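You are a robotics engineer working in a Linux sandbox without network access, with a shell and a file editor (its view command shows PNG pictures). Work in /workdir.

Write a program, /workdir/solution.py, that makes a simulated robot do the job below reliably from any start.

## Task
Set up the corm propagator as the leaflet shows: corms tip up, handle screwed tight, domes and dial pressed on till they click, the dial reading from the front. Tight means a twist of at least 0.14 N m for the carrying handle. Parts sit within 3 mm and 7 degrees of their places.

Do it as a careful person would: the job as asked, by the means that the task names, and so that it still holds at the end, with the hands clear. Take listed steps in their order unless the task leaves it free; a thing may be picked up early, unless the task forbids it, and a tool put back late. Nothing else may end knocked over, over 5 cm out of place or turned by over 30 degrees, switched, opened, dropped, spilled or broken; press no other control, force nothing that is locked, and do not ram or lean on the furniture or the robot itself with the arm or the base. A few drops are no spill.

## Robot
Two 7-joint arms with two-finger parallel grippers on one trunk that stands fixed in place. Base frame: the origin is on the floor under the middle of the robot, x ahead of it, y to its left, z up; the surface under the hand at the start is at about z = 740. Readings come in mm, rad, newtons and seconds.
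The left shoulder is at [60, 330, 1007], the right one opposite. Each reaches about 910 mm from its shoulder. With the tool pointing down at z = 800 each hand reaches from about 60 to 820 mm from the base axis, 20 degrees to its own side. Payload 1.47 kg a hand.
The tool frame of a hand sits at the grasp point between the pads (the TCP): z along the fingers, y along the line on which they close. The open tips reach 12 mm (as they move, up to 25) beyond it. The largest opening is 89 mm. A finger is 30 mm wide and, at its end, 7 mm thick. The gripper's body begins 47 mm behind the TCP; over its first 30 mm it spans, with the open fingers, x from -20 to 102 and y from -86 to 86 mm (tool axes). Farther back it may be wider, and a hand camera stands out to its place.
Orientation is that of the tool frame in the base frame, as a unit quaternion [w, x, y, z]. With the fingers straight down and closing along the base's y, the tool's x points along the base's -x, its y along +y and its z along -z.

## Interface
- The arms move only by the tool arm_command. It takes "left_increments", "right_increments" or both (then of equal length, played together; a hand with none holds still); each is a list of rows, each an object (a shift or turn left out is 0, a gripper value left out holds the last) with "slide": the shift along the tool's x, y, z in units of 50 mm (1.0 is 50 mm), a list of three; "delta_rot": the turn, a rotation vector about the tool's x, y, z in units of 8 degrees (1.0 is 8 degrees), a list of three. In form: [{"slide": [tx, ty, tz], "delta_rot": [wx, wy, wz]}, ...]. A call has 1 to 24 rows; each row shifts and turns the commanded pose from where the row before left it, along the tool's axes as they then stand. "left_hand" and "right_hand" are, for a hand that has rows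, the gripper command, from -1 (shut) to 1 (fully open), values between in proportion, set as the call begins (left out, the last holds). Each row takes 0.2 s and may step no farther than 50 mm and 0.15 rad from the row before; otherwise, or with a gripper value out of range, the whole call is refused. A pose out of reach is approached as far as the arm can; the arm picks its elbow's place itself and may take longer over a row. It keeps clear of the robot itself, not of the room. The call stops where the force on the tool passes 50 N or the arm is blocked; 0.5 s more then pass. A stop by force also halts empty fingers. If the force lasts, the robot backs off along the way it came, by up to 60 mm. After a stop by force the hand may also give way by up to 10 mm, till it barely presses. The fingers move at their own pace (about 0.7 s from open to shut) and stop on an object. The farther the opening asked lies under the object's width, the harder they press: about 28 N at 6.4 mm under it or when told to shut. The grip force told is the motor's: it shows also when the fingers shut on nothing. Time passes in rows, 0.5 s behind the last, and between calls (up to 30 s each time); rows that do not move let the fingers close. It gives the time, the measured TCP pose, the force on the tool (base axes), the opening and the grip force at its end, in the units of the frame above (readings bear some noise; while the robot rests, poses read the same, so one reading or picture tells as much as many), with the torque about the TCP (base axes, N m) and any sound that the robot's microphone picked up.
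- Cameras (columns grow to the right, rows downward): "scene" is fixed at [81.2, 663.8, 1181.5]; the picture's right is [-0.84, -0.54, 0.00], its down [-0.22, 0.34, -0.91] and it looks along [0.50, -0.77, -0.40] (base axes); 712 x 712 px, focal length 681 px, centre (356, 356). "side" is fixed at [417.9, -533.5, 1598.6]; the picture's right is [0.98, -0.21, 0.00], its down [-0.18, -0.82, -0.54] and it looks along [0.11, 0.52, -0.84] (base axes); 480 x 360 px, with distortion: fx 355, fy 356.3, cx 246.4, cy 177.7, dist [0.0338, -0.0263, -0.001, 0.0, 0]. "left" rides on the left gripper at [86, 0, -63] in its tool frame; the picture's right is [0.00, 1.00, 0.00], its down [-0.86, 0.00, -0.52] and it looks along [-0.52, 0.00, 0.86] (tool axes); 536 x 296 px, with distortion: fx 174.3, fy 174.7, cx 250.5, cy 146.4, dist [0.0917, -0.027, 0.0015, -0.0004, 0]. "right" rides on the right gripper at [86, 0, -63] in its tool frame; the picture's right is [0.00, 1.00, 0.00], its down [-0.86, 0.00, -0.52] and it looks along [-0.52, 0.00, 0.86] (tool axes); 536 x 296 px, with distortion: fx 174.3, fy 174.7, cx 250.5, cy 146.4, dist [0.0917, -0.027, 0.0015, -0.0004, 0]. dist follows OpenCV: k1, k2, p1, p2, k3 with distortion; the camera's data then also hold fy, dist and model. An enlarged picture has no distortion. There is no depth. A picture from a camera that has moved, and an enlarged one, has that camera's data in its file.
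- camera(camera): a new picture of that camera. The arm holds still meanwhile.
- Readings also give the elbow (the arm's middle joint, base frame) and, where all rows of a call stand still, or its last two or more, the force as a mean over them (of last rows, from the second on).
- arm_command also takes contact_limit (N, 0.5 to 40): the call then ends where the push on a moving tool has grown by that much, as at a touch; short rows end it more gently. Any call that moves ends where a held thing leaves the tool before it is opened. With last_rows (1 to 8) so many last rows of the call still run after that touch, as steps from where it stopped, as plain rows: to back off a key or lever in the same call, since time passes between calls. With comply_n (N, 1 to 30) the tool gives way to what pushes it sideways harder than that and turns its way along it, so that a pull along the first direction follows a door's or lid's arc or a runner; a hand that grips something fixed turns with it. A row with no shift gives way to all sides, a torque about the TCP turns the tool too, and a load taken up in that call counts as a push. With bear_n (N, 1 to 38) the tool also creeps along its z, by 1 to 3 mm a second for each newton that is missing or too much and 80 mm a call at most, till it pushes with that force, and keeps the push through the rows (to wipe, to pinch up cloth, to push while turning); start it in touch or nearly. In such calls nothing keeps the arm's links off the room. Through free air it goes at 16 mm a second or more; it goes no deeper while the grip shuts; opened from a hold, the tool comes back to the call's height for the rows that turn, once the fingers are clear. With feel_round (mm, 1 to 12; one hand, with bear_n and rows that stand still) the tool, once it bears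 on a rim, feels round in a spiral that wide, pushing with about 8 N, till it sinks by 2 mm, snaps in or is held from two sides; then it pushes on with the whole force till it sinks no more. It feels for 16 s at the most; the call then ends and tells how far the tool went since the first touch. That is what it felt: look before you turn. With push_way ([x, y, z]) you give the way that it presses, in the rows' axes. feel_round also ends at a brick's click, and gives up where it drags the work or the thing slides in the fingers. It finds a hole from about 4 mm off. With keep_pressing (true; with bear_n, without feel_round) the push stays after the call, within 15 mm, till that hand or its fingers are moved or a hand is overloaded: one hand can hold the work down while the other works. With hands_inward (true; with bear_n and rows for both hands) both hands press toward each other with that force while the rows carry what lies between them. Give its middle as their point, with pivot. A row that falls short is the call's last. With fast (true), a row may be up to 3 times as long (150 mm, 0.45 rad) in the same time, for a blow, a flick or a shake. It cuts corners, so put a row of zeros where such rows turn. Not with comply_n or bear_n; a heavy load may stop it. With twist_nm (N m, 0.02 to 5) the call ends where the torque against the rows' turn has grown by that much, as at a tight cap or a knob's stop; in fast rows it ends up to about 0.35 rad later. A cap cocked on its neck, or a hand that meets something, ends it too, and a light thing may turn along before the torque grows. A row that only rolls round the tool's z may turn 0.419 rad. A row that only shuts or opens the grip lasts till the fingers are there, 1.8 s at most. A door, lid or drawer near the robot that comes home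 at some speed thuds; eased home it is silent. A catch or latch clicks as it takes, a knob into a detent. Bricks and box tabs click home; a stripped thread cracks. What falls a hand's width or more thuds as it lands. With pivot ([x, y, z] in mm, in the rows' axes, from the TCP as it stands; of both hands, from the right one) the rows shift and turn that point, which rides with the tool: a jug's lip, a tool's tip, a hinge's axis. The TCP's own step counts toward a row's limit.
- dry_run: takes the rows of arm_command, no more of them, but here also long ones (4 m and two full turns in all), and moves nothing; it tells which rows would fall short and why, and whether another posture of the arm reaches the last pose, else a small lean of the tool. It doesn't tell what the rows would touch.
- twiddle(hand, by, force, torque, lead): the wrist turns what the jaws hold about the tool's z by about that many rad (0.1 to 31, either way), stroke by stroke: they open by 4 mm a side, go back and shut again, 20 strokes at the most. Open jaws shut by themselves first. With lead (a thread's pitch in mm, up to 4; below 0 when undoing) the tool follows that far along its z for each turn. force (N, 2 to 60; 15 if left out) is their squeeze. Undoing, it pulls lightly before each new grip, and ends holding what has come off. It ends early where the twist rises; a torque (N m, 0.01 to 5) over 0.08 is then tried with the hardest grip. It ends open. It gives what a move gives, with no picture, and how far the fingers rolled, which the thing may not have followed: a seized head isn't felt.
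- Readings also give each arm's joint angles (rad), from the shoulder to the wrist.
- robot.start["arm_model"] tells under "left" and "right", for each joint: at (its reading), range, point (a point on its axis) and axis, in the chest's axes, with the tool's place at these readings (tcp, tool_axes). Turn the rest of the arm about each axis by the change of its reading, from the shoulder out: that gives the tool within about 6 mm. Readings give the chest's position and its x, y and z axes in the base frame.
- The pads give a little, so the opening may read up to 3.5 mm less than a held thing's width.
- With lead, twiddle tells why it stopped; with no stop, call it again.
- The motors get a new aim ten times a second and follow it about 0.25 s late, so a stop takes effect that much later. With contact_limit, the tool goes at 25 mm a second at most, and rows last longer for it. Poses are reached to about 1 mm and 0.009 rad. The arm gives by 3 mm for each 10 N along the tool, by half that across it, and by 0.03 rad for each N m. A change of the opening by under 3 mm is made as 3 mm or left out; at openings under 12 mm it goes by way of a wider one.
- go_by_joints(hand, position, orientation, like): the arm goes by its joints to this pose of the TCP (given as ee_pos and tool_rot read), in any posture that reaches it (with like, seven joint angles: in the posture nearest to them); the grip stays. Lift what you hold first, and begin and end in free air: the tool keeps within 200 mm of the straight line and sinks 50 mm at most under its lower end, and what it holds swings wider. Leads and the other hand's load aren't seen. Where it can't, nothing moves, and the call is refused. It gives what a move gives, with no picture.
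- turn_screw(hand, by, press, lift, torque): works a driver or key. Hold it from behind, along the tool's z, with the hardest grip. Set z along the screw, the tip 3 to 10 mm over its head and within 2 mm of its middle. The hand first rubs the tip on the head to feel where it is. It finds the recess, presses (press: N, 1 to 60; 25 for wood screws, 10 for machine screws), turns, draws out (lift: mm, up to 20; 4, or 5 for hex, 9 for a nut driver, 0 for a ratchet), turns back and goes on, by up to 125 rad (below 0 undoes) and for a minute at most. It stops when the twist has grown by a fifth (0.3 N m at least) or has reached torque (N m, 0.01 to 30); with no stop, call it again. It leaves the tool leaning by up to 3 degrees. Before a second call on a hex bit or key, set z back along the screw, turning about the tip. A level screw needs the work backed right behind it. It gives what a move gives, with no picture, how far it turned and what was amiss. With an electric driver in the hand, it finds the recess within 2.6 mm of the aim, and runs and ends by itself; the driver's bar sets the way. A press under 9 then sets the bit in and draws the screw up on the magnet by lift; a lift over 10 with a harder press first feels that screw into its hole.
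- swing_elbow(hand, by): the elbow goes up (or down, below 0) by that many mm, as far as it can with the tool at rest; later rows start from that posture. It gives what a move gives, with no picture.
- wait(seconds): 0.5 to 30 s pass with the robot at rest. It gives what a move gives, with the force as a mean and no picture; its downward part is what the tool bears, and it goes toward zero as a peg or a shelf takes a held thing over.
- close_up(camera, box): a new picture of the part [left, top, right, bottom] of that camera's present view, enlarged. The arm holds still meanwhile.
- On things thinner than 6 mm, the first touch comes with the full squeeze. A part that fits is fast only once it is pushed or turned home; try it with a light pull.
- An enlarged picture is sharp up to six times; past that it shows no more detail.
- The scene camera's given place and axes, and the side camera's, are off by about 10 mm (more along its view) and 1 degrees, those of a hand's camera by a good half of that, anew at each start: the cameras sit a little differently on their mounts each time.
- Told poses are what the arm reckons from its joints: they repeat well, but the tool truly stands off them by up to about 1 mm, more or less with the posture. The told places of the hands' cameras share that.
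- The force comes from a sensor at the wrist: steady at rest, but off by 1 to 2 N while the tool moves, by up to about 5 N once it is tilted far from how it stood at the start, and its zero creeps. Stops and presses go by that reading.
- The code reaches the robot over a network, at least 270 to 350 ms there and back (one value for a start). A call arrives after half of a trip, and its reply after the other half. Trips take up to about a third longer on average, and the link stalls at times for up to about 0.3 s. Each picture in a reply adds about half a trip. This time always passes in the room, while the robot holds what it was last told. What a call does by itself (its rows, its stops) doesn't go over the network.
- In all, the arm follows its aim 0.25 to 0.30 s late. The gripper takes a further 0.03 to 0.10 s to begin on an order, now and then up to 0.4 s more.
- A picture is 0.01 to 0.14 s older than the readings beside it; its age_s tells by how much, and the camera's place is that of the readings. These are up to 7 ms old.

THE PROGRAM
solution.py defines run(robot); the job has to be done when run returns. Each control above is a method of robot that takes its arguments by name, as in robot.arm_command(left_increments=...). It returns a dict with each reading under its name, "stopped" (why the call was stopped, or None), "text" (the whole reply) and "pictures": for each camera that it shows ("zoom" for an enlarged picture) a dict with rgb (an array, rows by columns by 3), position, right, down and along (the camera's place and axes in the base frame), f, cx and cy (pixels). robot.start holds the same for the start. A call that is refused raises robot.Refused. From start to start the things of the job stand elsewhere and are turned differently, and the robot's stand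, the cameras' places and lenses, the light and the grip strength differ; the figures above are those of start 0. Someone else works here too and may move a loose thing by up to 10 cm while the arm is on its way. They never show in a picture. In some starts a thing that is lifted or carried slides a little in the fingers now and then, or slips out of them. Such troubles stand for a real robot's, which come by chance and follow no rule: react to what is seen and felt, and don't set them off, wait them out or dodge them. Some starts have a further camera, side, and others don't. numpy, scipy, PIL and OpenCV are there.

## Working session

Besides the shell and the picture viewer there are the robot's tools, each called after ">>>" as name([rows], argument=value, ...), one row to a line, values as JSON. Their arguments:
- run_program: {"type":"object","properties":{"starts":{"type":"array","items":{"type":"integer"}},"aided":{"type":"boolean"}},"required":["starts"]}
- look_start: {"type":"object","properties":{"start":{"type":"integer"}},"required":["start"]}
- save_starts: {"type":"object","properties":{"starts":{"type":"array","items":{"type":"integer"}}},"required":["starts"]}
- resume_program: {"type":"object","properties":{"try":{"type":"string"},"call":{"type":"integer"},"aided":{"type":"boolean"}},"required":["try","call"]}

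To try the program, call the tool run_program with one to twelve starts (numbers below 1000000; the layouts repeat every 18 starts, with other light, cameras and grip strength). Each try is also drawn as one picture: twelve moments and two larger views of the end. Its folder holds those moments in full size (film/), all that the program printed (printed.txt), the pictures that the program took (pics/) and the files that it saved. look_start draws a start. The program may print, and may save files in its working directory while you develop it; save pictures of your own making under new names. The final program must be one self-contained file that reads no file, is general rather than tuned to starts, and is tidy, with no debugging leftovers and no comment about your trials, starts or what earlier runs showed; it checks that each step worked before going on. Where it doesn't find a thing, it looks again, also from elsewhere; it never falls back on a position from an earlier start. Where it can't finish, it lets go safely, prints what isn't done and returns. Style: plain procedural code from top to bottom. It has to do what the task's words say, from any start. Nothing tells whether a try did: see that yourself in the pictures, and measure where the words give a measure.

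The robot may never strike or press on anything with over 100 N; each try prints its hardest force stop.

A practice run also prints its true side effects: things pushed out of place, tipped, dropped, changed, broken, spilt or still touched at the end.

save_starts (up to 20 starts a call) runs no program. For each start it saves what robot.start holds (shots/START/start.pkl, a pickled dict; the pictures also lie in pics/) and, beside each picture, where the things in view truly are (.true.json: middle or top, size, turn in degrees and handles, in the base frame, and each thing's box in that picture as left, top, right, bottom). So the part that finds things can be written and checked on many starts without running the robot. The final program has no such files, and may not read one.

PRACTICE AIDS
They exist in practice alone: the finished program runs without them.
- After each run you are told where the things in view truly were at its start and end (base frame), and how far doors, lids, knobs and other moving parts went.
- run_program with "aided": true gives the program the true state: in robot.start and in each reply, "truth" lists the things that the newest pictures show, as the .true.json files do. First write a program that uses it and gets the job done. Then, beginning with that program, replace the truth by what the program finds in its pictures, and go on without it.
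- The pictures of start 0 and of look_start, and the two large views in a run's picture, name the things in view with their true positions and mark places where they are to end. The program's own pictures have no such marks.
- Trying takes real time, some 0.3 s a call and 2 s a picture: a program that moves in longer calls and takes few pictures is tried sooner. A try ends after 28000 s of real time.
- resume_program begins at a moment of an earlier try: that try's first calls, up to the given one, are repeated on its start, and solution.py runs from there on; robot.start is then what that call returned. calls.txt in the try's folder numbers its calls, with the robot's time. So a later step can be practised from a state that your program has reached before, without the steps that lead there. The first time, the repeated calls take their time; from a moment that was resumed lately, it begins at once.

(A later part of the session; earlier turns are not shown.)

```bash
cd /workdir && cat p2_fit.py p2b_find.py
```

```text
# ---------------------------------------------------------------- pictures
def make_view(picture):
    left, _, right = np.linalg.svd(np.c_[picture["right"], picture["down"], picture["along"]])
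    return {"p": np.array(picture["position"], float), "R": left @ right, "rgb": picture["rgb"],
            "f": picture["f"], "fy": picture.get("fy", picture["f"]), "cx": picture["cx"],
            "cy": picture["cy"], "dist": picture.get("dist", np.zeros(5)), "hands": [], "white": np.ones(3)}


def project(view, P):
    c = to_local(view, P)
    z = np.maximum(c[..., 2], 1.0)
    x, y = c[..., 0] / z, c[..., 1] / z
    if np.any(view["dist"]):
        k1, k2, p1, p2, k3 = view["dist"]
        r2 = np.minimum(x * x + y * y, 3.2)
        gain = 1 + r2 * (k1 + r2 * (k2 + r2 * k3))
        x, y = (x * gain + 2 * p1 * x * y + p2 * (r2 + 2 * x * x),
                y * gain + p1 * (r2 + 2 * y * y) + 2 * p2 * x * y)
    return np.stack([view["cx"] + view["f"] * x, view["cy"] + view["fy"] * y], -1)


def in_picture(view, uv, border=3):
    height, width = view["rgb"].shape[:2]
    return (uv.min(-1) > border) & (uv[..., 0] < width - 1 - border) & (uv[..., 1] < height - 1 - border)


def hidden(view, P, things, margin, start=0.0):
    """Which points have one of the things between them and the camera."""
    steps = start + np.r_[np.arange(0, 12, 1.5), np.arange(12, 130, 4.0), np.arange(130, 300, 8.0)]
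    way = view["p"] - P
    steps = np.minimum(steps, np.linalg.norm(way, axis=1)[:, None] - 45)
    ray = P[:, None] + unit(way)[:, None] * steps[..., None]
    result = np.zeros(len(P), bool)
    for thing in things:
        reach = {"base": 170, "hand": 130, "handle": 120}.get(thing["kind"], 60)
        near = np.linalg.norm(ray - thing["p"], axis=-1) < reach
        blocked = np.zeros(near.shape, bool)
        blocked[near] = distance(thing, ray[near]) < margin
        result |= blocked.any(1)
    return result


def visible_edges(view, thing, others, clip=True):
    if thing.get("parts"):
        whole = [dict(thing, parts=[])] + [placed(thing, part) for part in thing["parts"]]
        return np.vstack([visible_edges(view, one, [other for other in whole if other is not one] + list(others))
                          for one in whole])
    E = outline(thing, to_local(thing, view["p"]))
    E = np.c_[to_world(thing, E[:, :3]), E[:, 3:6] @ thing["R"].T, E[:, 6:] @ thing["R"].T]
    E = E[in_picture(view, project(view, E[:, :3]))] if clip else E
    if thing["kind"] == "hand" or not len(E):
        return E
    keep = ~hidden(view, E[:, :3], view["hands"] + list(others), 0.8)
    if thing["kind"] == "dome":
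        keep &= ~((to_local(thing, E[:, :3])[:, 2] > 40) & hidden(view, E[:, :3], [thing], -0.3, 1.5))
    elif thing["kind"] == "cup":
        inner = np.hypot(*to_local(thing, E[:, :3])[:, :2].T) < 20.4
        high = to_local(thing, E[:, :3])[:, 2] > 25
        ray = unit(to_local(thing, view["p"]) - to_local(thing, E[:, :3]))
        rise = (36 - to_local(thing, E[:, :3])[:, 2]) / np.maximum(ray[:, 2], 0.05)
        mouth = np.hypot(*(to_local(thing, E[:, :3]) + ray * rise[:, None])[:, :2].T)
        keep &= np.where(inner & high, mouth < 21.4, ~hidden(view, E[:, :3], [thing], -0.3, 1.5))
    elif thing["kind"] not in ("base", "tray"):
        keep &= ~hidden(view, E[:, :3], [thing], -0.2, 1.0)
    return E[keep]


def find_edges(view, E, reach):
    """The nearest clear edge in the picture across each sample: place, normal, weight, px per mm."""
    P = E[:, :3]
    uv = project(view, P)
    along = unit(project(view, P + 0.2 * E[:, 3:6]) - uv)
    normal = np.c_[along[:, 1], -along[:, 0]]
    normal[((project(view, P + 0.2 * E[:, 6:]) - uv) * normal).sum(1) < 0] *= -1
    scale = view["f"] / to_local(view, P)[:, 2]
    span = np.maximum(reach * scale, 2.0)
    blur = max(0.7, np.median(span) / 10)
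    image = cv2.GaussianBlur(view["rgb"].astype(np.float32), (0, 0), blur)
    ticks = np.linspace(-1, 1, 31)
    profile = 0
    for k in (-1.5, 0, 1.5):
        q = uv[:, None] + (ticks * span[:, None])[..., None] * normal[:, None] + k * along[:, None]
        q = q.astype(np.float32)
        profile = profile + cv2.remap(image, q[..., 0], q[..., 1], cv2.INTER_CUBIC,
                                      borderMode=cv2.BORDER_REPLICATE) / 3
    slope = (profile[:, 2:] - profile[:, :-2]) / (span[:, None, None] * 2 / 15) * 2.5 * np.hypot(blur, 1)
    step = np.where(E[:, 6:].any(1)[:, None], slope.mean(2), np.sqrt((slope ** 2).mean(2)))
    peak = (step[:, 1:-1] >= step[:, 2:]) & (step[:, 1:-1] >= step[:, :-2])
    score = peak * np.sqrt(np.maximum(step[:, 1:-1], 0)) * np.exp(-ticks[2:-2] ** 2)
    i, rows = score.argmax(1) + 1, np.arange(len(P))
    a, b, c = step[rows, i - 1], step[rows, i], step[rows, i + 1]
    shift = (ticks[i + 1] + np.clip(0.5 * (a - c) / (a - 2 * b + c - 1e-9), -1, 1) / 15) * span
    found = uv + shift[:, None] * normal
    weight = np.clip((b - 3) / 10, 0, 1) * (score.max(1) > 0) * in_picture(view, found)
    return found, normal, weight, scale


def fit(thing, views, spread, reaches=(3, 2, 1.2, 0.8), others=(), axes=np.eye(3), pivot=None):
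    """Moves a copy of the thing till its edges match the pictures. spread is the leeway along and
    about the axes, in mm and degrees. The copy's 'match' is the share of its edges that were found."""
    pivot = thing["p"] if pivot is None else pivot
    spread = np.r_[spread[:3], np.radians(spread[3:])]
    free = np.flatnonzero(spread)

    def posed(x):
        R = Rot.from_rotvec(axes @ (x * spread)[3:]).as_matrix()
        return dict(thing, p=pivot + R @ (thing["p"] - pivot) + axes @ (x * spread)[:3], R=R @ thing["R"])

    def misfit(x):
        moved = posed(x)
        return np.concatenate([((project(view, to_world(moved, P)) - found) * normal).sum(1) / scale
                               for view, P, found, normal, _, scale in seen])

    x, error, weight, scale = np.zeros(6), np.zeros(0), np.zeros(0), np.ones(0)
    for reach in reaches:
        seen, moved = [], posed(x)
        for view in views:
            E = visible_edges(view, moved, others)
            if len(E):
                seen.append((view, to_local(moved, E[:, :3])) + find_edges(view, E, reach))
        if not seen:
            return dict(thing, match=0.0, count=0)
        weight, scale = (np.concatenate([s[k] for s in seen]) for k in (4, 5))
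        for _ in range(4):
            error = misfit(x)
            J = np.array([(misfit(x + 1e-3 * np.eye(6)[k]) - error) / 1e-3 for k in free]).T.reshape(len(error), -1)
            w = weight / (1 + (error / (0.25 * reach)) ** 2) / 0.5 ** 2
            x[free] -= np.linalg.solve(J.T @ (J * w[:, None]) + np.eye(len(free)), J.T @ (w * error) + x[free])
    good = weight * (np.abs(misfit(x)) < np.maximum(0.5, 0.8 / scale))
    return dict(posed(x), match=float(good.mean()), count=len(good))


# ---------------------------------------------------------------- finding things
def ramp(value, low, high):
    return np.clip((value - low) / (high - low), 0, 1)


def evidence(view, slack):
    """Pictures that tell how clear an edge of each of eight directions is within 'slack' pixels,
    and how well each pixel fits a few colours."""
    rgb = cv2.GaussianBlur(view["rgb"].astype(np.float32), (0, 0), 0.8)
    image = cv2.GaussianBlur(np.log(rgb + 12), (0, 0), max(0.7, slack / 3))
    dv, du = np.gradient(image, axis=(0, 1))
    across = [np.sqrt(((du * np.cos(a) + dv * np.sin(a)) ** 2).mean(2)) for a in np.arange(8) * np.pi / 8]
    disc = cv2.getStructuringElement(cv2.MORPH_ELLIPSE, (2 * round(slack) + 1,) * 2)
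    edges = []
    for k in range(8):
        clear = ramp((across[k] - 1.5 * across[k - 4]) * max(1.5, slack / 2), 0.01, 0.06).astype(np.float32)
        edges.append((cv2.dilate(clear, disc) + cv2.GaussianBlur(clear, (0, 0), slack / 2)) / 2)
    red, green, blue = np.moveaxis((rgb + 1) / view["white"], 2, 0)
    light = np.maximum(red, np.maximum(green, blue))
    light /= np.median(light)
    tint = np.stack([np.log(red / green), np.log(green / blue)], -1)
    colours = {"green": ramp(green / np.maximum(red, blue), 0.96, 1.12),
               "pale": ramp(np.linalg.norm(tint, axis=-1), 0.32, 0.2) * ramp(light, 0.7, 0.95),
               "dark": ramp(light, 0.75, 0.5),
               "wood": ramp(tint[..., 1], 0.08, 0.17) * ramp(tint[..., 0], -0.06, 0.03),
               "brown": ramp(np.linalg.norm(tint - (0.15, 0.1), axis=-1), 0.14, 0.07),
               "purple": ramp(tint[..., 1], -0.15, -0.28)}
    return np.array(edges), colours


def sample(image, uv, layer=None):
    height, width = image.shape[-2:]
    u, v = np.rint(uv[..., 0]).astype(int), np.rint(uv[..., 1]).astype(int)
    inside = (u >= 0) & (v >= 0) & (u < width) & (v < height)
    u, v = u * inside, v * inside
    return (image[v, u] if layer is None else image[layer, v, u]) * inside


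def edge_score(view, edges, P, directions):
    """How well each set of edge samples lies on edges of the picture."""
    uv = project(view, P)
    way = project(view, P + directions) - uv
    layer = np.rint(np.arctan2(-way[..., 0], way[..., 1]) * 8 / np.pi).astype(int) % 8
    return sample(edges, uv, layer).mean(1)


def search(view, name, middle, half, step, turns, count):
    """The best few places for a thing on a grid round 'middle', going by its edges and colours."""
    kind = name.split()[-1]
    edges, colours = evidence(view, max(1.0, 0.6 * step * view["f"] / np.linalg.norm(view["p"] - middle)))
    xs, ys = (np.arange(-h, h + 1, step) for h in half)
    grid = middle + np.stack(np.broadcast_arrays(xs[:, None], ys[None], 0.0), -1).reshape(-1, 3)
    facing = np.zeros(len(grid))
    if kind in PROFILES:
        facing = np.angle(((grid - view["p"]) @ (1, 1j, 0)) / ((middle - view["p"]) @ (1, 1j, 0)))
    spin = Rot.from_rotvec(facing[:, None] * UP).as_matrix().transpose(0, 2, 1)
    scores = []
    for R in turns:
        thing = {"kind": kind, "p": middle, "R": R, "rough": True}
        E = visible_edges(dict(view, hands=[]), thing, [], clip=False)
        E = E[::max(1, len(E) // 70)]
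        score = edge_score(view, edges, grid[:, None] + (E[:, :3] - middle) @ spin, E[:, 3:6] @ spin)
        for colour, wanted, P in MARKS[name]:
            share = sample(colours[colour], project(view, grid[:, None] + np.dot(P, R.T) @ spin)).mean(1)
            score *= 0.2 + 0.8 * (share if wanted else 1 - share)
        scores.append(score)
    best, which = np.max(scores, 0), np.argmax(scores, 0)
    found = []
    for _ in range(count):
        i = best.argmax()
        found.append({"name": name, "kind": kind, "p": grid[i], "R": turns[which[i]], "score": best[i]})
        best = best * (np.linalg.norm(grid - grid[i], axis=1) > 20)
    return found


def read_dial(view, dial):
    """The dial, turned as its red needle shows, unless an earlier look showed the needle more clearly.
    The needle stands 46.5 degrees to the right of the face's top."""
    angles = np.arange(0, 360, 2.0)
    spokes = np.array([[turn(a) @ (r, 0, 0) for r in np.arange(3, 10.5, 0.5)] for a in angles])
    uv = project(view, dial["p"] + 17.4 * dial["R"][:, 2] + spokes)
    red, green, blue = (sample(view["rgb"][..., k], uv) / view["white"][k] + 1 for k in range(3))
    redness = np.log(2 * red / (green + blue)).mean(1)
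    redness = np.maximum(redness - (np.median(redness) + redness.max()) / 2, 0)
    if redness.max() < dial.get("needle", 0):
        return dial
    needle = np.degrees(np.angle(redness @ np.exp(1j * np.radians(angles))))
    return dict(dial, R=turn(needle - 43.5), needle=redness.max())


def table_edge(view, tray):
    """The x of the table's front edge: the first clear change of colour before the tray."""
    front = to_world(tray, [(-TRAY[0], -TRAY[1], 0), (-TRAY[0], TRAY[1], 0)])[:, 0].min()
    xs = front - np.arange(10, 80.0)
    strip = np.stack(np.broadcast_arrays(xs[:, None], tray["p"][1] + np.arange(-100, 100, 4), TABLE), -1)
    uv = project(view, strip)
    colour = np.log(np.median([sample(view["rgb"][..., k], uv) for k in range(3)], 2) + 5.0)
    tint = ndimage.gaussian_filter1d(colour - colour.mean(0), 2, order=1)
    change = np.linalg.norm(tint, axis=0) * in_picture(view, uv).all(1)
    return xs[change.argmax()] if change.max() > 0.012 else front - 20
```

```bash
cd /workdir && cat p3_move.py p4_plan.py
```

```text
# ---------------------------------------------------------------- arms
STATE = {"base": None, "trays": {}, "loose": {}, "seated": []}
ARMS = {"left": {}, "right": {}}


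def orient(yaw, tilt):
    """Tool pointing down, its camera side turned away from 'yaw', its fingers leant toward it by 'tilt'."""
    return Rot.from_euler("ZY", [yaw, -tilt], degrees=True).as_matrix() @ np.diag([-1.0, 1.0, -1.0])


def shoulder(hand):
    return np.array([60.0, 330.0 * SIDE[hand], 1007.0])


def heading(hand, p):
    return np.degrees(np.arctan2(p[1] - shoulder(hand)[1], p[0] - shoulder(hand)[0]))


def wrist_yaw(hand, p, yaw):
    """The same yaw, give or take whole turns, as the wrist would reach it at p."""
    middle = heading(hand, p) + 180 * SIDE[hand]
    return middle + wrap(yaw - middle)


def stretch(hand, p, R):
    """How far upper arm and forearm have to span for this pose; they can span 648 mm."""
    way = shoulder(hand) - p + 269 * R[:, 2]
    along = way @ R[:, 2]
    return np.hypot(along, np.linalg.norm(way - along * R[:, 2]) - 76)


def within_reach(hand, p, R, span=635):
    p = np.array(p, float)
    for _ in range(200):
        if stretch(hand, p, R) > span:
            p[:2] += 2 * unit((shoulder(hand) - p)[:2])
    return p


def note(reply):
    for hand, arm in ARMS.items():
        w, x, y, z = reply[hand + "_tool_rot"]
        arm.update(p=np.array(reply[hand + "_ee_pos"], float), R=Rot.from_quat([x, y, z, w]).as_matrix(),
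                   gap=reply[hand + "_finger_gap"], force=np.array(reply[hand + "_ft_force"], float),
                   joints=reply[hand + "_joint angles"])
    STATE["reply"] = reply
    trace(reply)  #dbg
    return reply


def take_aim_from_reading(hand):
    arm = ARMS[hand]
    yaw = np.degrees(np.arctan2(-arm["R"][0, 1], arm["R"][1, 1]))
    rough = heading(hand, arm["p"]) + SIDE[hand] * (np.degrees(arm["joints"][6]) + 180)
    rough = arm.get("yaw", rough) if abs(wrap(yaw - arm.get("yaw", yaw))) < 5 else rough
    z = turn(-yaw) @ arm["R"][:, 2]
    arm.update(aim=arm["p"].copy(), aim_R=arm["R"].copy(), yaw=rough + wrap(yaw - rough),
               tilt=np.degrees(np.arctan2(z[0], -z[2])))


def follow(hand, poses, gap=None, step=45.0, **options):
    """Leads the hand in straight lines through poses (x, y, z, yaw, tilt)."""
    arm = ARMS[hand]
    way = [np.r_[arm["aim"], arm["yaw"], arm["tilt"]]]
    for pose in poses:
        change = pose - way[-1]
        count = np.ceil(max(1, np.linalg.norm(change[:3]) / step, np.linalg.norm(change[3:]) / 7.5))
        way += list(np.linspace(way[-1], pose, int(count) + 1)[1:])
    rows, p, R = [], arm["aim"], arm["aim_R"]
    for pose in way[1:]:
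        rotation = Rot.from_matrix(R.T @ orient(*pose[3:])).as_rotvec(degrees=True)
        rows.append({"slide": ((pose[:3] - p) @ R / 50).tolist(), "delta_rot": (rotation / 8).tolist()})
        p, R = pose[:3], orient(*pose[3:])
    rows += [{}, {}]
    if gap is not None:
        options[hand + "_hand"] = float(np.clip(2 * gap / OPEN - 1, -1, 1))
    for first in range(0, len(rows), 24):
        reply = note(STATE["robot"].arm_command(**{hand + "_increments": rows[first:first + 24]}, **options))
        if reply["stopped"] or "out of reach" in reply["text"]:
            take_aim_from_reading(hand)
            return reply
    arm.update(aim=p, aim_R=R, yaw=way[-1][3], tilt=way[-1][4])
    if "bear_n" in options:
        take_aim_from_reading(hand)
    return reply


def move(hand, p=None, yaw=None, tilt=None, gap=None, **options):
    """Goes straight to a pose; what is left out stays as it is."""
    arm = ARMS[hand]
    pose = np.r_[arm["aim"] if p is None else p, arm["yaw"] if yaw is None else yaw, arm["tilt"] if tilt is None else tilt]
    return follow(hand, [pose], gap, **options)


def swing(hand, p, yaw, tilt):
    """Goes by the joints to a pose high over the table and ends with the elbow up, if the arm can."""
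    side, ahead = SIDE[hand], heading(hand, p)
    like = [np.radians(-side * ahead), 0, 0, 1.9, 0, 1.3, np.radians(side * (yaw - ahead) - 180)]
    x, y, z, w = Rot.from_matrix(orient(yaw, tilt)).as_quat()
    try:
        note(STATE["robot"].go_by_joints(hand=hand, position=p.tolist(), orientation=[w, x, y, z], like=like))
    except STATE["robot"].Refused as e:
        print("SWING REFUSED", hand, p.round(), yaw, tilt, ARMS[hand]["p"], ARMS[hand]["joints"], e)  #dbg
        return
    ARMS[hand].pop("yaw")
    take_aim_from_reading(hand)
    st(hand, "swing %s" % (ARMS[hand]["p"] - p).round(1))  #dbg


def settle(hand, p, within=0.4):
    """Goes to p and trims the aim till the measured pose is there."""
    arm, p = ARMS[hand], np.array(p, float)
    move(hand, p)
    for attempt in range(4):
        miss = p - arm["p"]
        if np.linalg.norm(miss * (1, 1, 0.5)) < within + 0.1 * attempt:
            break
        arm["aim"] = p - miss * (1.0 if attempt == 0 else 0.7)
        move(hand, p)


def tool(hand):
    return {"kind": "hand", "p": ARMS[hand]["p"], "R": ARMS[hand]["R"], "gap": ARMS[hand]["gap"]}


def hand_view(hand, view):
    """A view from a hand's camera, set where the calibration says the camera really sits."""
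    arm = ARMS[hand]
    return dict(view, p=to_world(arm, arm["mount"]["p"]), R=arm["R"] @ arm["mount"]["R"],
                hands=[tool(hand)], white=arm["white"])


def ball(p, size):
    return p + size / 2 * unit(np.indices((3, 3, 3)).reshape(3, -1).T - 1.0)


def look(hand, P):
    """An enlarged picture that takes in these points."""
    lens = hand_view(hand, ARMS[hand]["lens"])
    frame = np.array(lens["rgb"].shape[1::-1])
    uv = np.clip(project(lens, P), 0, frame)
    half = frame * np.clip((np.ptp(uv, axis=0) / frame).max(), 1 / 6, 0.98) / 2
    middle = np.clip((uv.min(0) + uv.max(0)) / 2, half, frame - half)
    reply = STATE["robot"].close_up(camera=hand, box=np.r_[middle - half, middle + half].tolist())
    DBG["truth"] = reply.get("truth")  #dbg
    return hand_view(hand, make_view(reply["pictures"]["zoom"]))


def begin(robot):
    STATE["robot"] = robot
    note(robot.start)
    for hand, arm in ARMS.items():
        take_aim_from_reading(hand)
        lens = make_view(robot.start["pictures"][hand])
        arm.update(lens=lens, white=np.ones(3), mount={"p": to_local(arm, lens["p"]), "R": arm["R"].T @ lens["R"]})


# ---------------------------------------------------------------- keeping clear
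# The hand camera's line of sight to the grip while the hand hovers, in the tool frame.
SIGHT = np.linspace((86, 0, -88), (35, 0, -15), 10)


def seated():
    return [placed(STATE["base"], part) for part in STATE["seated"]]


def loose():
    return sum(STATE["loose"].values(), [])


def carried(hand):
    return placed(ARMS[hand], ARMS[hand]["held"])


def columns(but=None):
    """All that stands on the table as upright cylinders (x, y, top, radius), except at one spot.
    The first one is for the leaflet behind the trays."""
    trays = list(STATE["trays"].values())
    found = [(max([tray["p"][0] for tray in trays], default=700) + TRAY[0] + 25 + 9000, 0, 1100, 9000)]
    for thing in trays + loose() + ([STATE["base"]] + seated() if STATE["base"] else []):
        found += [tuple(to_world(thing, c[:3])) + (c[3],) for c in COLUMNS[thing["kind"]]]
    found = np.array(found)
    return found if but is None else found[np.linalg.norm(found[:, :2] - but[:2], axis=1) > 17]


def hand_points(gap, held=None):
    """Points all over the gripper and what it holds, in the tool frame."""
    points = []
    for middle, half in hand_boxes(gap):
        ticks = [np.linspace(-h, h, int(h / 5) + 2) for h in half[:2]] + [[half[2], max(-half[2], half[2] - 20)]]
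        points.append(middle + np.stack(np.meshgrid(*ticks), -1).reshape(-1, 3))
    if held:
        points.append(to_world(held, disc(0, max(c[3] + np.hypot(c[0], c[1]) for c in COLUMNS[held["kind"]]), 16)))
    return np.vstack(points)


def clearance(points, p, R, things):
    things = things[np.linalg.norm(things[:, :2] - p[:2], axis=1) - things[:, 3] < 190]
    P = (points @ R.T + p)[:, None]
    beside = np.hypot(P[..., 0] - things[:, 0], P[..., 1] - things[:, 1]) - things[:, 3]
    return np.min(np.maximum(beside, P[..., 2] - things[:, 2]), initial=99)


def shaft(hand, p, yaw, tilt, z):
    """Poses straight up from p to the height z, drawn toward the shoulder where the arm falls short."""
    heights = np.linspace(p[2], z, int(abs(z - p[2]) / 25) + 2)
    return [np.r_[within_reach(hand, np.r_[p[:2], h], orient(yaw, tilt), 641), yaw, tilt] for h in heights]


def rise(hand, by, **options):
    arm = ARMS[hand]
    return follow(hand, shaft(hand, arm["aim"], arm["yaw"], arm["tilt"], arm["aim"][2] + by)[1:], **options)


def travel(hand, p, yaw, tilt, gap=None):
    """Goes up, across and down to a pose. An empty hand goes far ways by its joints; any other way
    runs no higher than it takes to clear everything. Tells whether nothing stopped it."""
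    arm, p = ARMS[hand], np.array(p, float)
    yaw, held = wrist_yaw(hand, p, yaw), arm.get("held")
    if not held and (abs(yaw - arm["yaw"]) > 60 or np.linalg.norm((p - arm["aim"])[:2]) > 200 or abs(arm["joints"][2]) > 0.8):
        if arm["aim"][2] < HIGH - 1 and rise(hand, HIGH - arm["aim"][2])["stopped"]:
            return False
        swing(hand, within_reach(hand, np.r_[p[:2], max(p[2], HIGH)], orient(yaw, tilt)), yaw, tilt)
    points, things = hand_points(max(arm["gap"], gap or 0), held), columns()
    for z in np.arange(max(arm["aim"][2], p[2]), 1100, 8):
        up, down = shaft(hand, arm["aim"], arm["yaw"], arm["tilt"], z), shaft(hand, p, yaw, tilt, z)[::-1]
        across = np.linspace(up[-1], down[0], int(np.linalg.norm(down[0] - up[-1]) / 12) + 2)
        if z >= HIGH or all(clearance(points, pose[:3], orient(*pose[3:]), things) > 12 for pose in across):
            break
    for poses, opening in ((up[1:], None), (down[:1], gap), (down[1:], None)):
        if opening or np.linalg.norm(poses[-1] - np.r_[arm["aim"], arm["yaw"], arm["tilt"]]) > 0.5:
            reply = follow(hand, poses, opening, step=30 if held else 45)
            st(hand, "travel")  #dbg
            if reply["stopped"]:
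                return False
    return True


def park(hand):
    p = np.array([460, 430 * SIDE[hand], 1020.0])
    if np.linalg.norm(ARMS[hand]["p"] - p) > 20:
        travel(hand, p, 45 * SIDE[hand], 0)


def use(hand):
    """Makes room for this hand."""
    park("left" if hand == "right" else "right")


def grip_point(thing, yaw, tilt):
    """Where the TCP goes to hold a thing that stands upright."""
    tips, width, _ = GRIPS[thing["kind"]]
    lean = np.sin(np.radians(tilt))
    return thing["p"] + turn(yaw) @ (20 * lean, 0, tips + 15 * abs(lean)) - tip_z(width) * orient(yaw, tilt)[:, 2]


def comfort(hand, thing, yaw, tilt, points, things):
    """How good a pose for taking or leaving a thing is; below -50 it can't be used."""
    p, R = grip_point(thing, yaw, tilt), orient(yaw, tilt)
    span = stretch(hand, p + 45 * UP, R)
    roll = SIDE[hand] * (wrist_yaw(hand, p, yaw) - heading(hand, p)) - 180
    if span > 640 or abs(roll) > 165:
        return -99
    room = clearance(points, p, R, things)
    strain = 0.25 * max(span - 605, 0) + 0.2 * max(abs(roll) - 155, 0) + 0.01 * (roll + 180)
    blind = 0.4 * np.clip(12 - clearance(SIGHT, p, R, things), 0, 20)
    return min(room, 14) - strain - blind - 99 * (room < 1.5)


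def plan(parts, goal):
    """The part, hand, tilt and the two yaws that make the easiest move to the goal."""
    kind, best = goal["kind"], (-50, None)
    points, at_goal = hand_points(GRIPS[kind][2]), columns(goal["p"])
    for hand in ARMS:
        for tilt in [0] if kind == "handle" else [0, 5, -5, 10, -10, 15, -15, 20, -20, 25, -25, 30, -30]:
            if 28 - 0.5 * abs(tilt) < best[0]:
                break
            yaws = yaw_of(goal["R"]) + np.arange(0, 360, 180 if kind == "label" else 10)
            if kind == "handle":
                yaws = np.array([heading(hand, goal["p"]) - 22])
            ends = np.array([comfort(hand, goal, yaw, tilt, points, at_goal) for yaw in yaws])
            for part in parts if ends.max() > -50 else []:
                at_part = columns(part["p"])
                own = yaw_of(part["R"]) + np.arange(0, 360, 180 if kind == "label" else 10)
                starts = np.array([comfort(hand, part, yaw, tilt, points, at_part) for yaw in own])
                score = starts[:, None] + ends - 0.5 * abs(tilt) - 99 * (kind == "dial" and 1 - np.eye(36))
                i, j = np.unravel_index(score.argmax(), score.shape)
                if score[i, j] > best[0]:
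                    best = (score[i, j], (part, hand, tilt, own[i], yaws[j]))
    print("plan", kind, round(best[0], 1), best[1] and (best[1][0]["p"].round(), best[1][1:]))  #dbg
    return best[1]
```

```bash
cd /workdir && cat p5_look.py p6_base.py
```

```text
# ---------------------------------------------------------------- looking round
KIT = {"brown tray": {"cup": 4, "dark corm": 2, "pale corm": 2},
       "purple tray": {"dial": 1, "handle": 1, "dome": 4, "white label": 2, "black label": 2}}
NEAR_HAND = {"brown tray": "left", "purple tray": "right"}
LEAST_SCORE = {"cup": 0.45, "dial": 0.55, "handle": 0.4, "dome": 0.48, "corm": 0.27, "label": 0.2}
# Turn of the hand, and how far it stands back and up, for a first look and for further ones.
VIEWPOINTS = [(20, 110, 255), (50, 110, 255), (25, 60, 215), (80, 100, 290)]


def look_from(hand, target, aside, back, height, tilt=12):
    yaw, held = heading(hand, target) + SIDE[hand] * aside, ARMS[hand].get("held")
    tilt = ARMS[hand]["tilt"] if held else tilt
    p = within_reach(hand, target + turn(yaw) @ (-back, 0, height), orient(yaw, tilt), 625)
    travel(hand, p, yaw, tilt, None if held else OPEN)


def match_fingers(hand, picture):
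    """Shifts the camera's mount till the fingers are where the picture shows them; tells if they match."""
    arm, origin = ARMS[hand], dict(picture["hands"][0], p=np.zeros(3), R=np.eye(3))
    view, E = dict(picture, **arm["mount"]), outline(origin, None)[::2]
    shifts = 2.0 * (np.indices((17, 17, 33)).reshape(3, -1).T - (8, 8, 16)) @ view["R"].T
    score = edge_score(view, evidence(view, view["f"] / 100)[0], shifts[:, None] + E[:, :3], E[:, 3:6])
    fingers = max((fit(dict(origin, p=shift), [view], (8, 8, 8, 0, 0, 0.7), (4, 2.5, 1.5, 0.8))
                   for shift in shifts[np.argsort(-score)[:10]]), key=lambda f: f["match"])
    if fingers["match"] > 0.8:
        arm["mount"] = {"p": to_local(fingers, view["p"]), "R": fingers["R"].T @ view["R"]}
    show("fingers", dict(picture, **arm["mount"]), [dict(origin, match=fingers["match"])]); print(hand, "mount", arm["mount"]["p"].round(2), "%.2f" % fingers["match"])  #dbg
    return fingers["match"] > 0.8


def fit_base(base, view, spread, reaches):
    """Fits the base together with the parts that sit on it."""
    held = [carried(hand) for hand in ARMS if ARMS[hand].get("held")]
    base = fit(dict(base, parts=STATE["seated"]), [view], spread, reaches, held)
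    return dict(base, R=turn(yaw_of(base["R"])))


def spot_base(view, middle, half):
    """The base, if the picture shows it within 'half' of 'middle'."""
    found = search(view, "base", np.r_[middle[:2], TABLE], (half, half), 6, [turn(a) for a in range(0, 360, 5)], 3)
    fits = [fit_base(base, view, (10, 10, 3, 0, 0, 5), (7, 4, 2.5, 1.5)) for base in found]
    base = max(fits, key=lambda b: b["match"] * b["score"])
    show("spot", view, [base]); print("spot", [(round(float(b["score"]), 2), round(b["match"], 2)) for b in fits], fmt(base))  #dbg
    return base if base["match"] > 0.55 and base["score"] > 0.25 else None


def calibrate(hand):
    """Finds out how the hand's camera sits: its place from the fingers, its lean from the level base."""
    arm, middle = ARMS[hand], np.array([640, 30, TABLE])
    for aside, _, _ in VIEWPOINTS:
        pictures = []
        for back, height in ((260, 300), (150, 290)):
            look_from(hand, middle, aside, back, height, 0)
            pictures.append(look(hand, to_world(arm, ball(0, 105))))
        fingers = dict(pictures[0], rgb=np.max([view["rgb"] for view in pictures], 0))
        if not match_fingers(hand, fingers):
            continue
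        base = spot_base(look(hand, ball(middle, 500)), middle, 220)
        if not base:
            continue
        look_from(hand, base["p"], aside, 50, 190, 5)
        view = look(hand, to_world(base, rectangle((0, -15, 25), 115, 90)[:, :3]))
        for reaches in ((7, 4, 2.5, 1.5, 1), (3, 1.5, 1), (1.5, 1)):
            base = fit(base, [view], (10, 10, 10, 1, 1, 3), reaches)
            level = Rot.align_vectors([UP], [base["R"][:, 2]])[0].as_matrix()
            arm["mount"]["R"] = arm["R"].T @ level @ view["R"]
            match_fingers(hand, fingers)
            before, view = view, hand_view(hand, view)
            base = dict(base, p=to_world(view, to_local(before, base["p"])), R=view["R"] @ before["R"].T @ base["R"])
        show("cal", view, [base]); print("cal", fmt(base))  #dbg
        if base["match"] > 0.7:
            uv = project(view, to_world(base, disc(PLATE, 78, 60)))
            white = np.median([sample(view["rgb"][..., k], uv[in_picture(view, uv)]) for k in range(3)], 1)
            arm["white"] = white / white.mean()
            STATE["base"] = dict(base, R=turn(yaw_of(base["R"])))
            return
    raise RuntimeError("the base wasn't found, or the %s camera couldn't be set by it" % hand)


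def find_tray(name):
    hand = NEAR_HAND[name]
    middle = np.array([STATE["base"]["p"][0] - 30, STATE["base"]["p"][1] + 290 * SIDE[hand], TABLE])
    for aside, _, _ in VIEWPOINTS:
        look_from(hand, middle, aside, 130, 310, 0)
        view = look(hand, ball(middle, 600))
        tray = search(view, name, middle, (160, 140), 6, [turn(a) for a in range(-24, 25, 4)], 1)[0]
        tray = fit(tray, [view], (10, 10, 0, 0, 0, 5), (8, 5, 3, 2))
        show("tray", view, [tray]); print(name, fmt(tray), tray["score"], table_edge(view, tray))  #dbg
        if tray["score"] > 0.5 and tray["match"] > 0.6:
            STATE["trays"][name] = dict(tray, edge=table_edge(view, tray))
            return
    raise RuntimeError("the %s wasn't found" % name)


def survey(tray_name, viewpoint):
    """Looks over a tray and notes the loose parts that stand there."""
    hand, tray = NEAR_HAND[tray_name], STATE["trays"][tray_name]
    use(hand)
    look_from(hand, tray["p"], *viewpoint)
    half = np.add(TRAY, -10 if viewpoint == VIEWPOINTS[0] else 60)
    view = look(hand, to_world(tray, [(i * half[0], j * half[1], z) for i, j in CORNERS for z in (0, 50)]))
    wanted = {name: count - sum(part["name"] == name for part in STATE["seated"]) for name, count in KIT[tray_name].items()}
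    guesses, found = [], []
    for name in filter(wanted.get, wanted):
        turns = [turn(90 + a) for a in ((-20, 0, 20) if "label" in name else (0,))]
        guesses += search(view, name, tray["p"] + 4 * UP, half + 5, 3, turns, wanted[name] + 3)
    for part in sorted(guesses, key=lambda guess: -guess["score"]):
        if not wanted[part["name"]] or part["score"] < LEAST_SCORE[part["kind"]]:
            continue
        sight = part["p"] + 15 * UP + np.arange(-150, 150, 4)[:, None] * unit(part["p"] + 15 * UP - view["p"])
        part = fit(part, [view], (4, 4, 0, 0, 0, 10 * (part["kind"] == "label")), (3, 2, 1.5))
        if part["match"] > 0.4 and all(distance(other, sight).min() > 1 for other in found + seated()):
            found.append(read_dial(view, part) if part["kind"] == "dial" else part)
            wanted[part["name"]] -= 1
    show("survey", view, found)  #dbg
    print("    missing", {k: v for k, v in wanted.items() if v}) if any(wanted.values()) else 0  #dbg
    print("    weak", [(p["name"], p["p"].round().tolist(), round(float(p["score"]), 2)) for p in found if p["score"] < 1.2 * LEAST_SCORE[p["kind"]]]) if any(p["score"] < 1.2 * LEAST_SCORE[p["kind"]] for p in found) else 0  #dbg
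    for part in STATE["loose"].get(tray_name, []):
        if wanted[part["name"]] and all(np.linalg.norm(part["p"] - other["p"]) > 15 for other in found):
            found.append(dict(part, unseen=True))
    STATE["loose"][tray_name] = found


def find_base(hand):
    """Looks for the base again, round where it was last seen."""
    for aside, _, _ in VIEWPOINTS:
        look_from(hand, STATE["base"]["p"], aside, 60, 260, 5)
        view = look(hand, ball(STATE["base"]["p"], 380))
        base = fit_base(STATE["base"], view, (10, 10, 0.5, 0, 0, 5), (7, 4, 2.5, 1.5))
        show("refind", view, [base]); print("refind", fmt(base))  #dbg
        base = base if base["match"] > 0.75 else spot_base(view, STATE["base"]["p"], 130)
        if base:
            STATE["base"] = base
            return
    raise RuntimeError("the base wasn't found again")


# ---------------------------------------------------------------- setting the base straight
def base_at(middle, yaw):
    """The base with the middle of its plate at that spot."""
    return {"kind": "base", "p": np.r_[middle[:2], TABLE] + turn(yaw) @ (0, 15, 0), "R": turn(yaw)}


def way_home():
    """Poses that lead the base, between the trays, to the table's edge with its front toward the robot."""
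    base, trays = STATE["base"], STATE["trays"].values()
    edge = max(STATE["trays"]["purple tray"]["edge"], 350)
    ys = np.arange(*sorted(tray["p"][1] for tray in trays), 2)

    def room(P):
        return min(distance(tray, P).min() for tray in trays)

    plate = rectangle((0, -15, 8), 120, 97.5, step=15)[:, :3]
    x = max(edge + 106, min(to_world(base, (0, -15, 0))[0], 500))
    spare = np.array([room(to_world(base_at((x, y), -90), plate)) for y in ys])
    home = (x, min(ys[spare >= min(spare.max(), 14)], key=abs), -90)
    yaw = -90 + wrap(yaw_of(base["R"]) + 90)
    stops = [np.r_[to_world(base, (0, -15, 0))[:2], yaw], home]
    if abs(yaw + 90) > 12:
        spot = max(((x, y) for x in edge + np.arange(130, 200, 10) for y in ys), key=lambda q: room(np.r_[q, TABLE + 8]))
        stops[1:1] = [spot + (yaw,), spot + (-90,)]
        print("turning room", room(np.r_[spot, TABLE + 8]) - 153)  #dbg
    way = [stops[0]]
    for a, b in zip(np.array(stops), np.array(stops[1:])):
        way += list(np.linspace(a, b, int(np.linalg.norm((b - a) * (1, 1, 2)) / 12) + 2)[1:])
    return np.array(way)


def slot_grip(pose, slot, flip, tilt):
    """TCP and yaw for holding the base by a label slot; pose is the plate's middle and its yaw."""
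    yaw = pose[2] + flip
    return grip_point({"kind": "slot", "p": to_world(base_at(pose, pose[2]), slot)}, yaw, tilt), yaw


def drag_base():
    """Slides the base home, as far as one grip on a label slot will do. Tells whether it was home already."""
    way = way_home()
    print("base from", way[0].round(1), "to", way[-1].round(1), len(way))  #dbg
    if way[0, 0] < way[-1, 0] + 8 and way[0, 0] > way[-1, 0] - 12 and abs(way[0, 1] - way[-1, 1]) < 10 and abs(way[0, 2] + 90) < 5:
        return True
    options, points = [], hand_points(GRIPS["slot"][2])
    for hand in ARMS:
        for slot in SLOTS:
            for flip, tilt in [(f, t) for f in (0, 180) for t in (0, 15, -15)]:
                grips = [slot_grip(pose, slot, flip, tilt) for pose in way]
                whole = wrist_yaw(hand, *grips[0]) - grips[0][1]
                spans = [stretch(hand, p + 40 * UP, orient(yaw, tilt)) for p, yaw in grips]
                rolls = [abs(yaw + whole - heading(hand, p) - 180 * SIDE[hand]) for p, yaw in grips]
                count = int(np.argmax(np.r_[(np.array(spans) > 635) | (np.array(rolls) > 162), True]))
                things = columns(to_world(STATE["base"], slot))
                if count > 1 and clearance(points, grips[0][0], orient(grips[0][1], tilt), things) > 4:
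                    options.append((count - max(spans[:count]) / 1000 - abs(tilt) / 20, count, hand, slot, flip, tilt))
    if not options:
        raise RuntimeError("the base is out of reach")
    _, count, hand, slot, flip, tilt = max(options, key=lambda option: option[0])
    print("drag", count, hand, slot, flip, tilt)  #dbg
    arm = ARMS[hand]
    use(hand)
    p, yaw = slot_grip(way[0], slot, flip, tilt)
    travel(hand, p + 45 * UP, yaw, tilt, GRIPS["slot"][2])
    if see_base(hand, to_world(STATE["base"], slot)):
        start = np.r_[to_world(STATE["base"], (0, -15, 0))[:2], way[0, 2] + wrap(yaw_of(STATE["base"]["R"]) - way[0, 2])]
        p, yaw = slot_grip(start, slot, flip, tilt)
        whole = wrist_yaw(hand, p, yaw) - yaw
        move(hand, p + 25 * UP, yaw + whole)
        if not move(hand, p, step=4, contact_limit=6)["stopped"]:
            move(hand, gap=0)
            st(hand, "slot shut")  #dbg
            if abs(arm["gap"] - GRIPS["slot"][1]) < 2.5:
                grips = [slot_grip(pose, slot, flip, tilt) for pose in way[1:count]]
                leads = np.clip(np.diff(way[:count, 2]), -5, 5)  # the slot twists a little in the fingers
                follow(hand, [np.r_[p, yaw + whole + lead, tilt] for (p, yaw), lead in zip(grips, leads)])
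                st(hand, "dragged")  #dbg
                STATE["base"] = base_at(way[count - 1], way[count - 1, 2])
        move(hand, gap=GRIPS["slot"][2])
        rise(hand, 40)
    find_base(hand)
    return False


def see_base(hand, spot):
    """Takes a close look at the base round a spot, and tells whether it is about where it was."""
    view = look(hand, ball(spot, 160))
    base = fit_base(STATE["base"], view, (4, 4, 0.7, 0, 0, 1.5), (5, 3, 2, 1.2, 0.8))
    show("base", view, [base], [carried(hand)] if ARMS[hand].get("held") else []); print("see", fmt(base), "moved", (base["p"] - STATE["base"]["p"]).round(1))  #dbg
    if base["match"] > 0.65:
        STATE["base"] = base
    return base["match"] > 0.65
```

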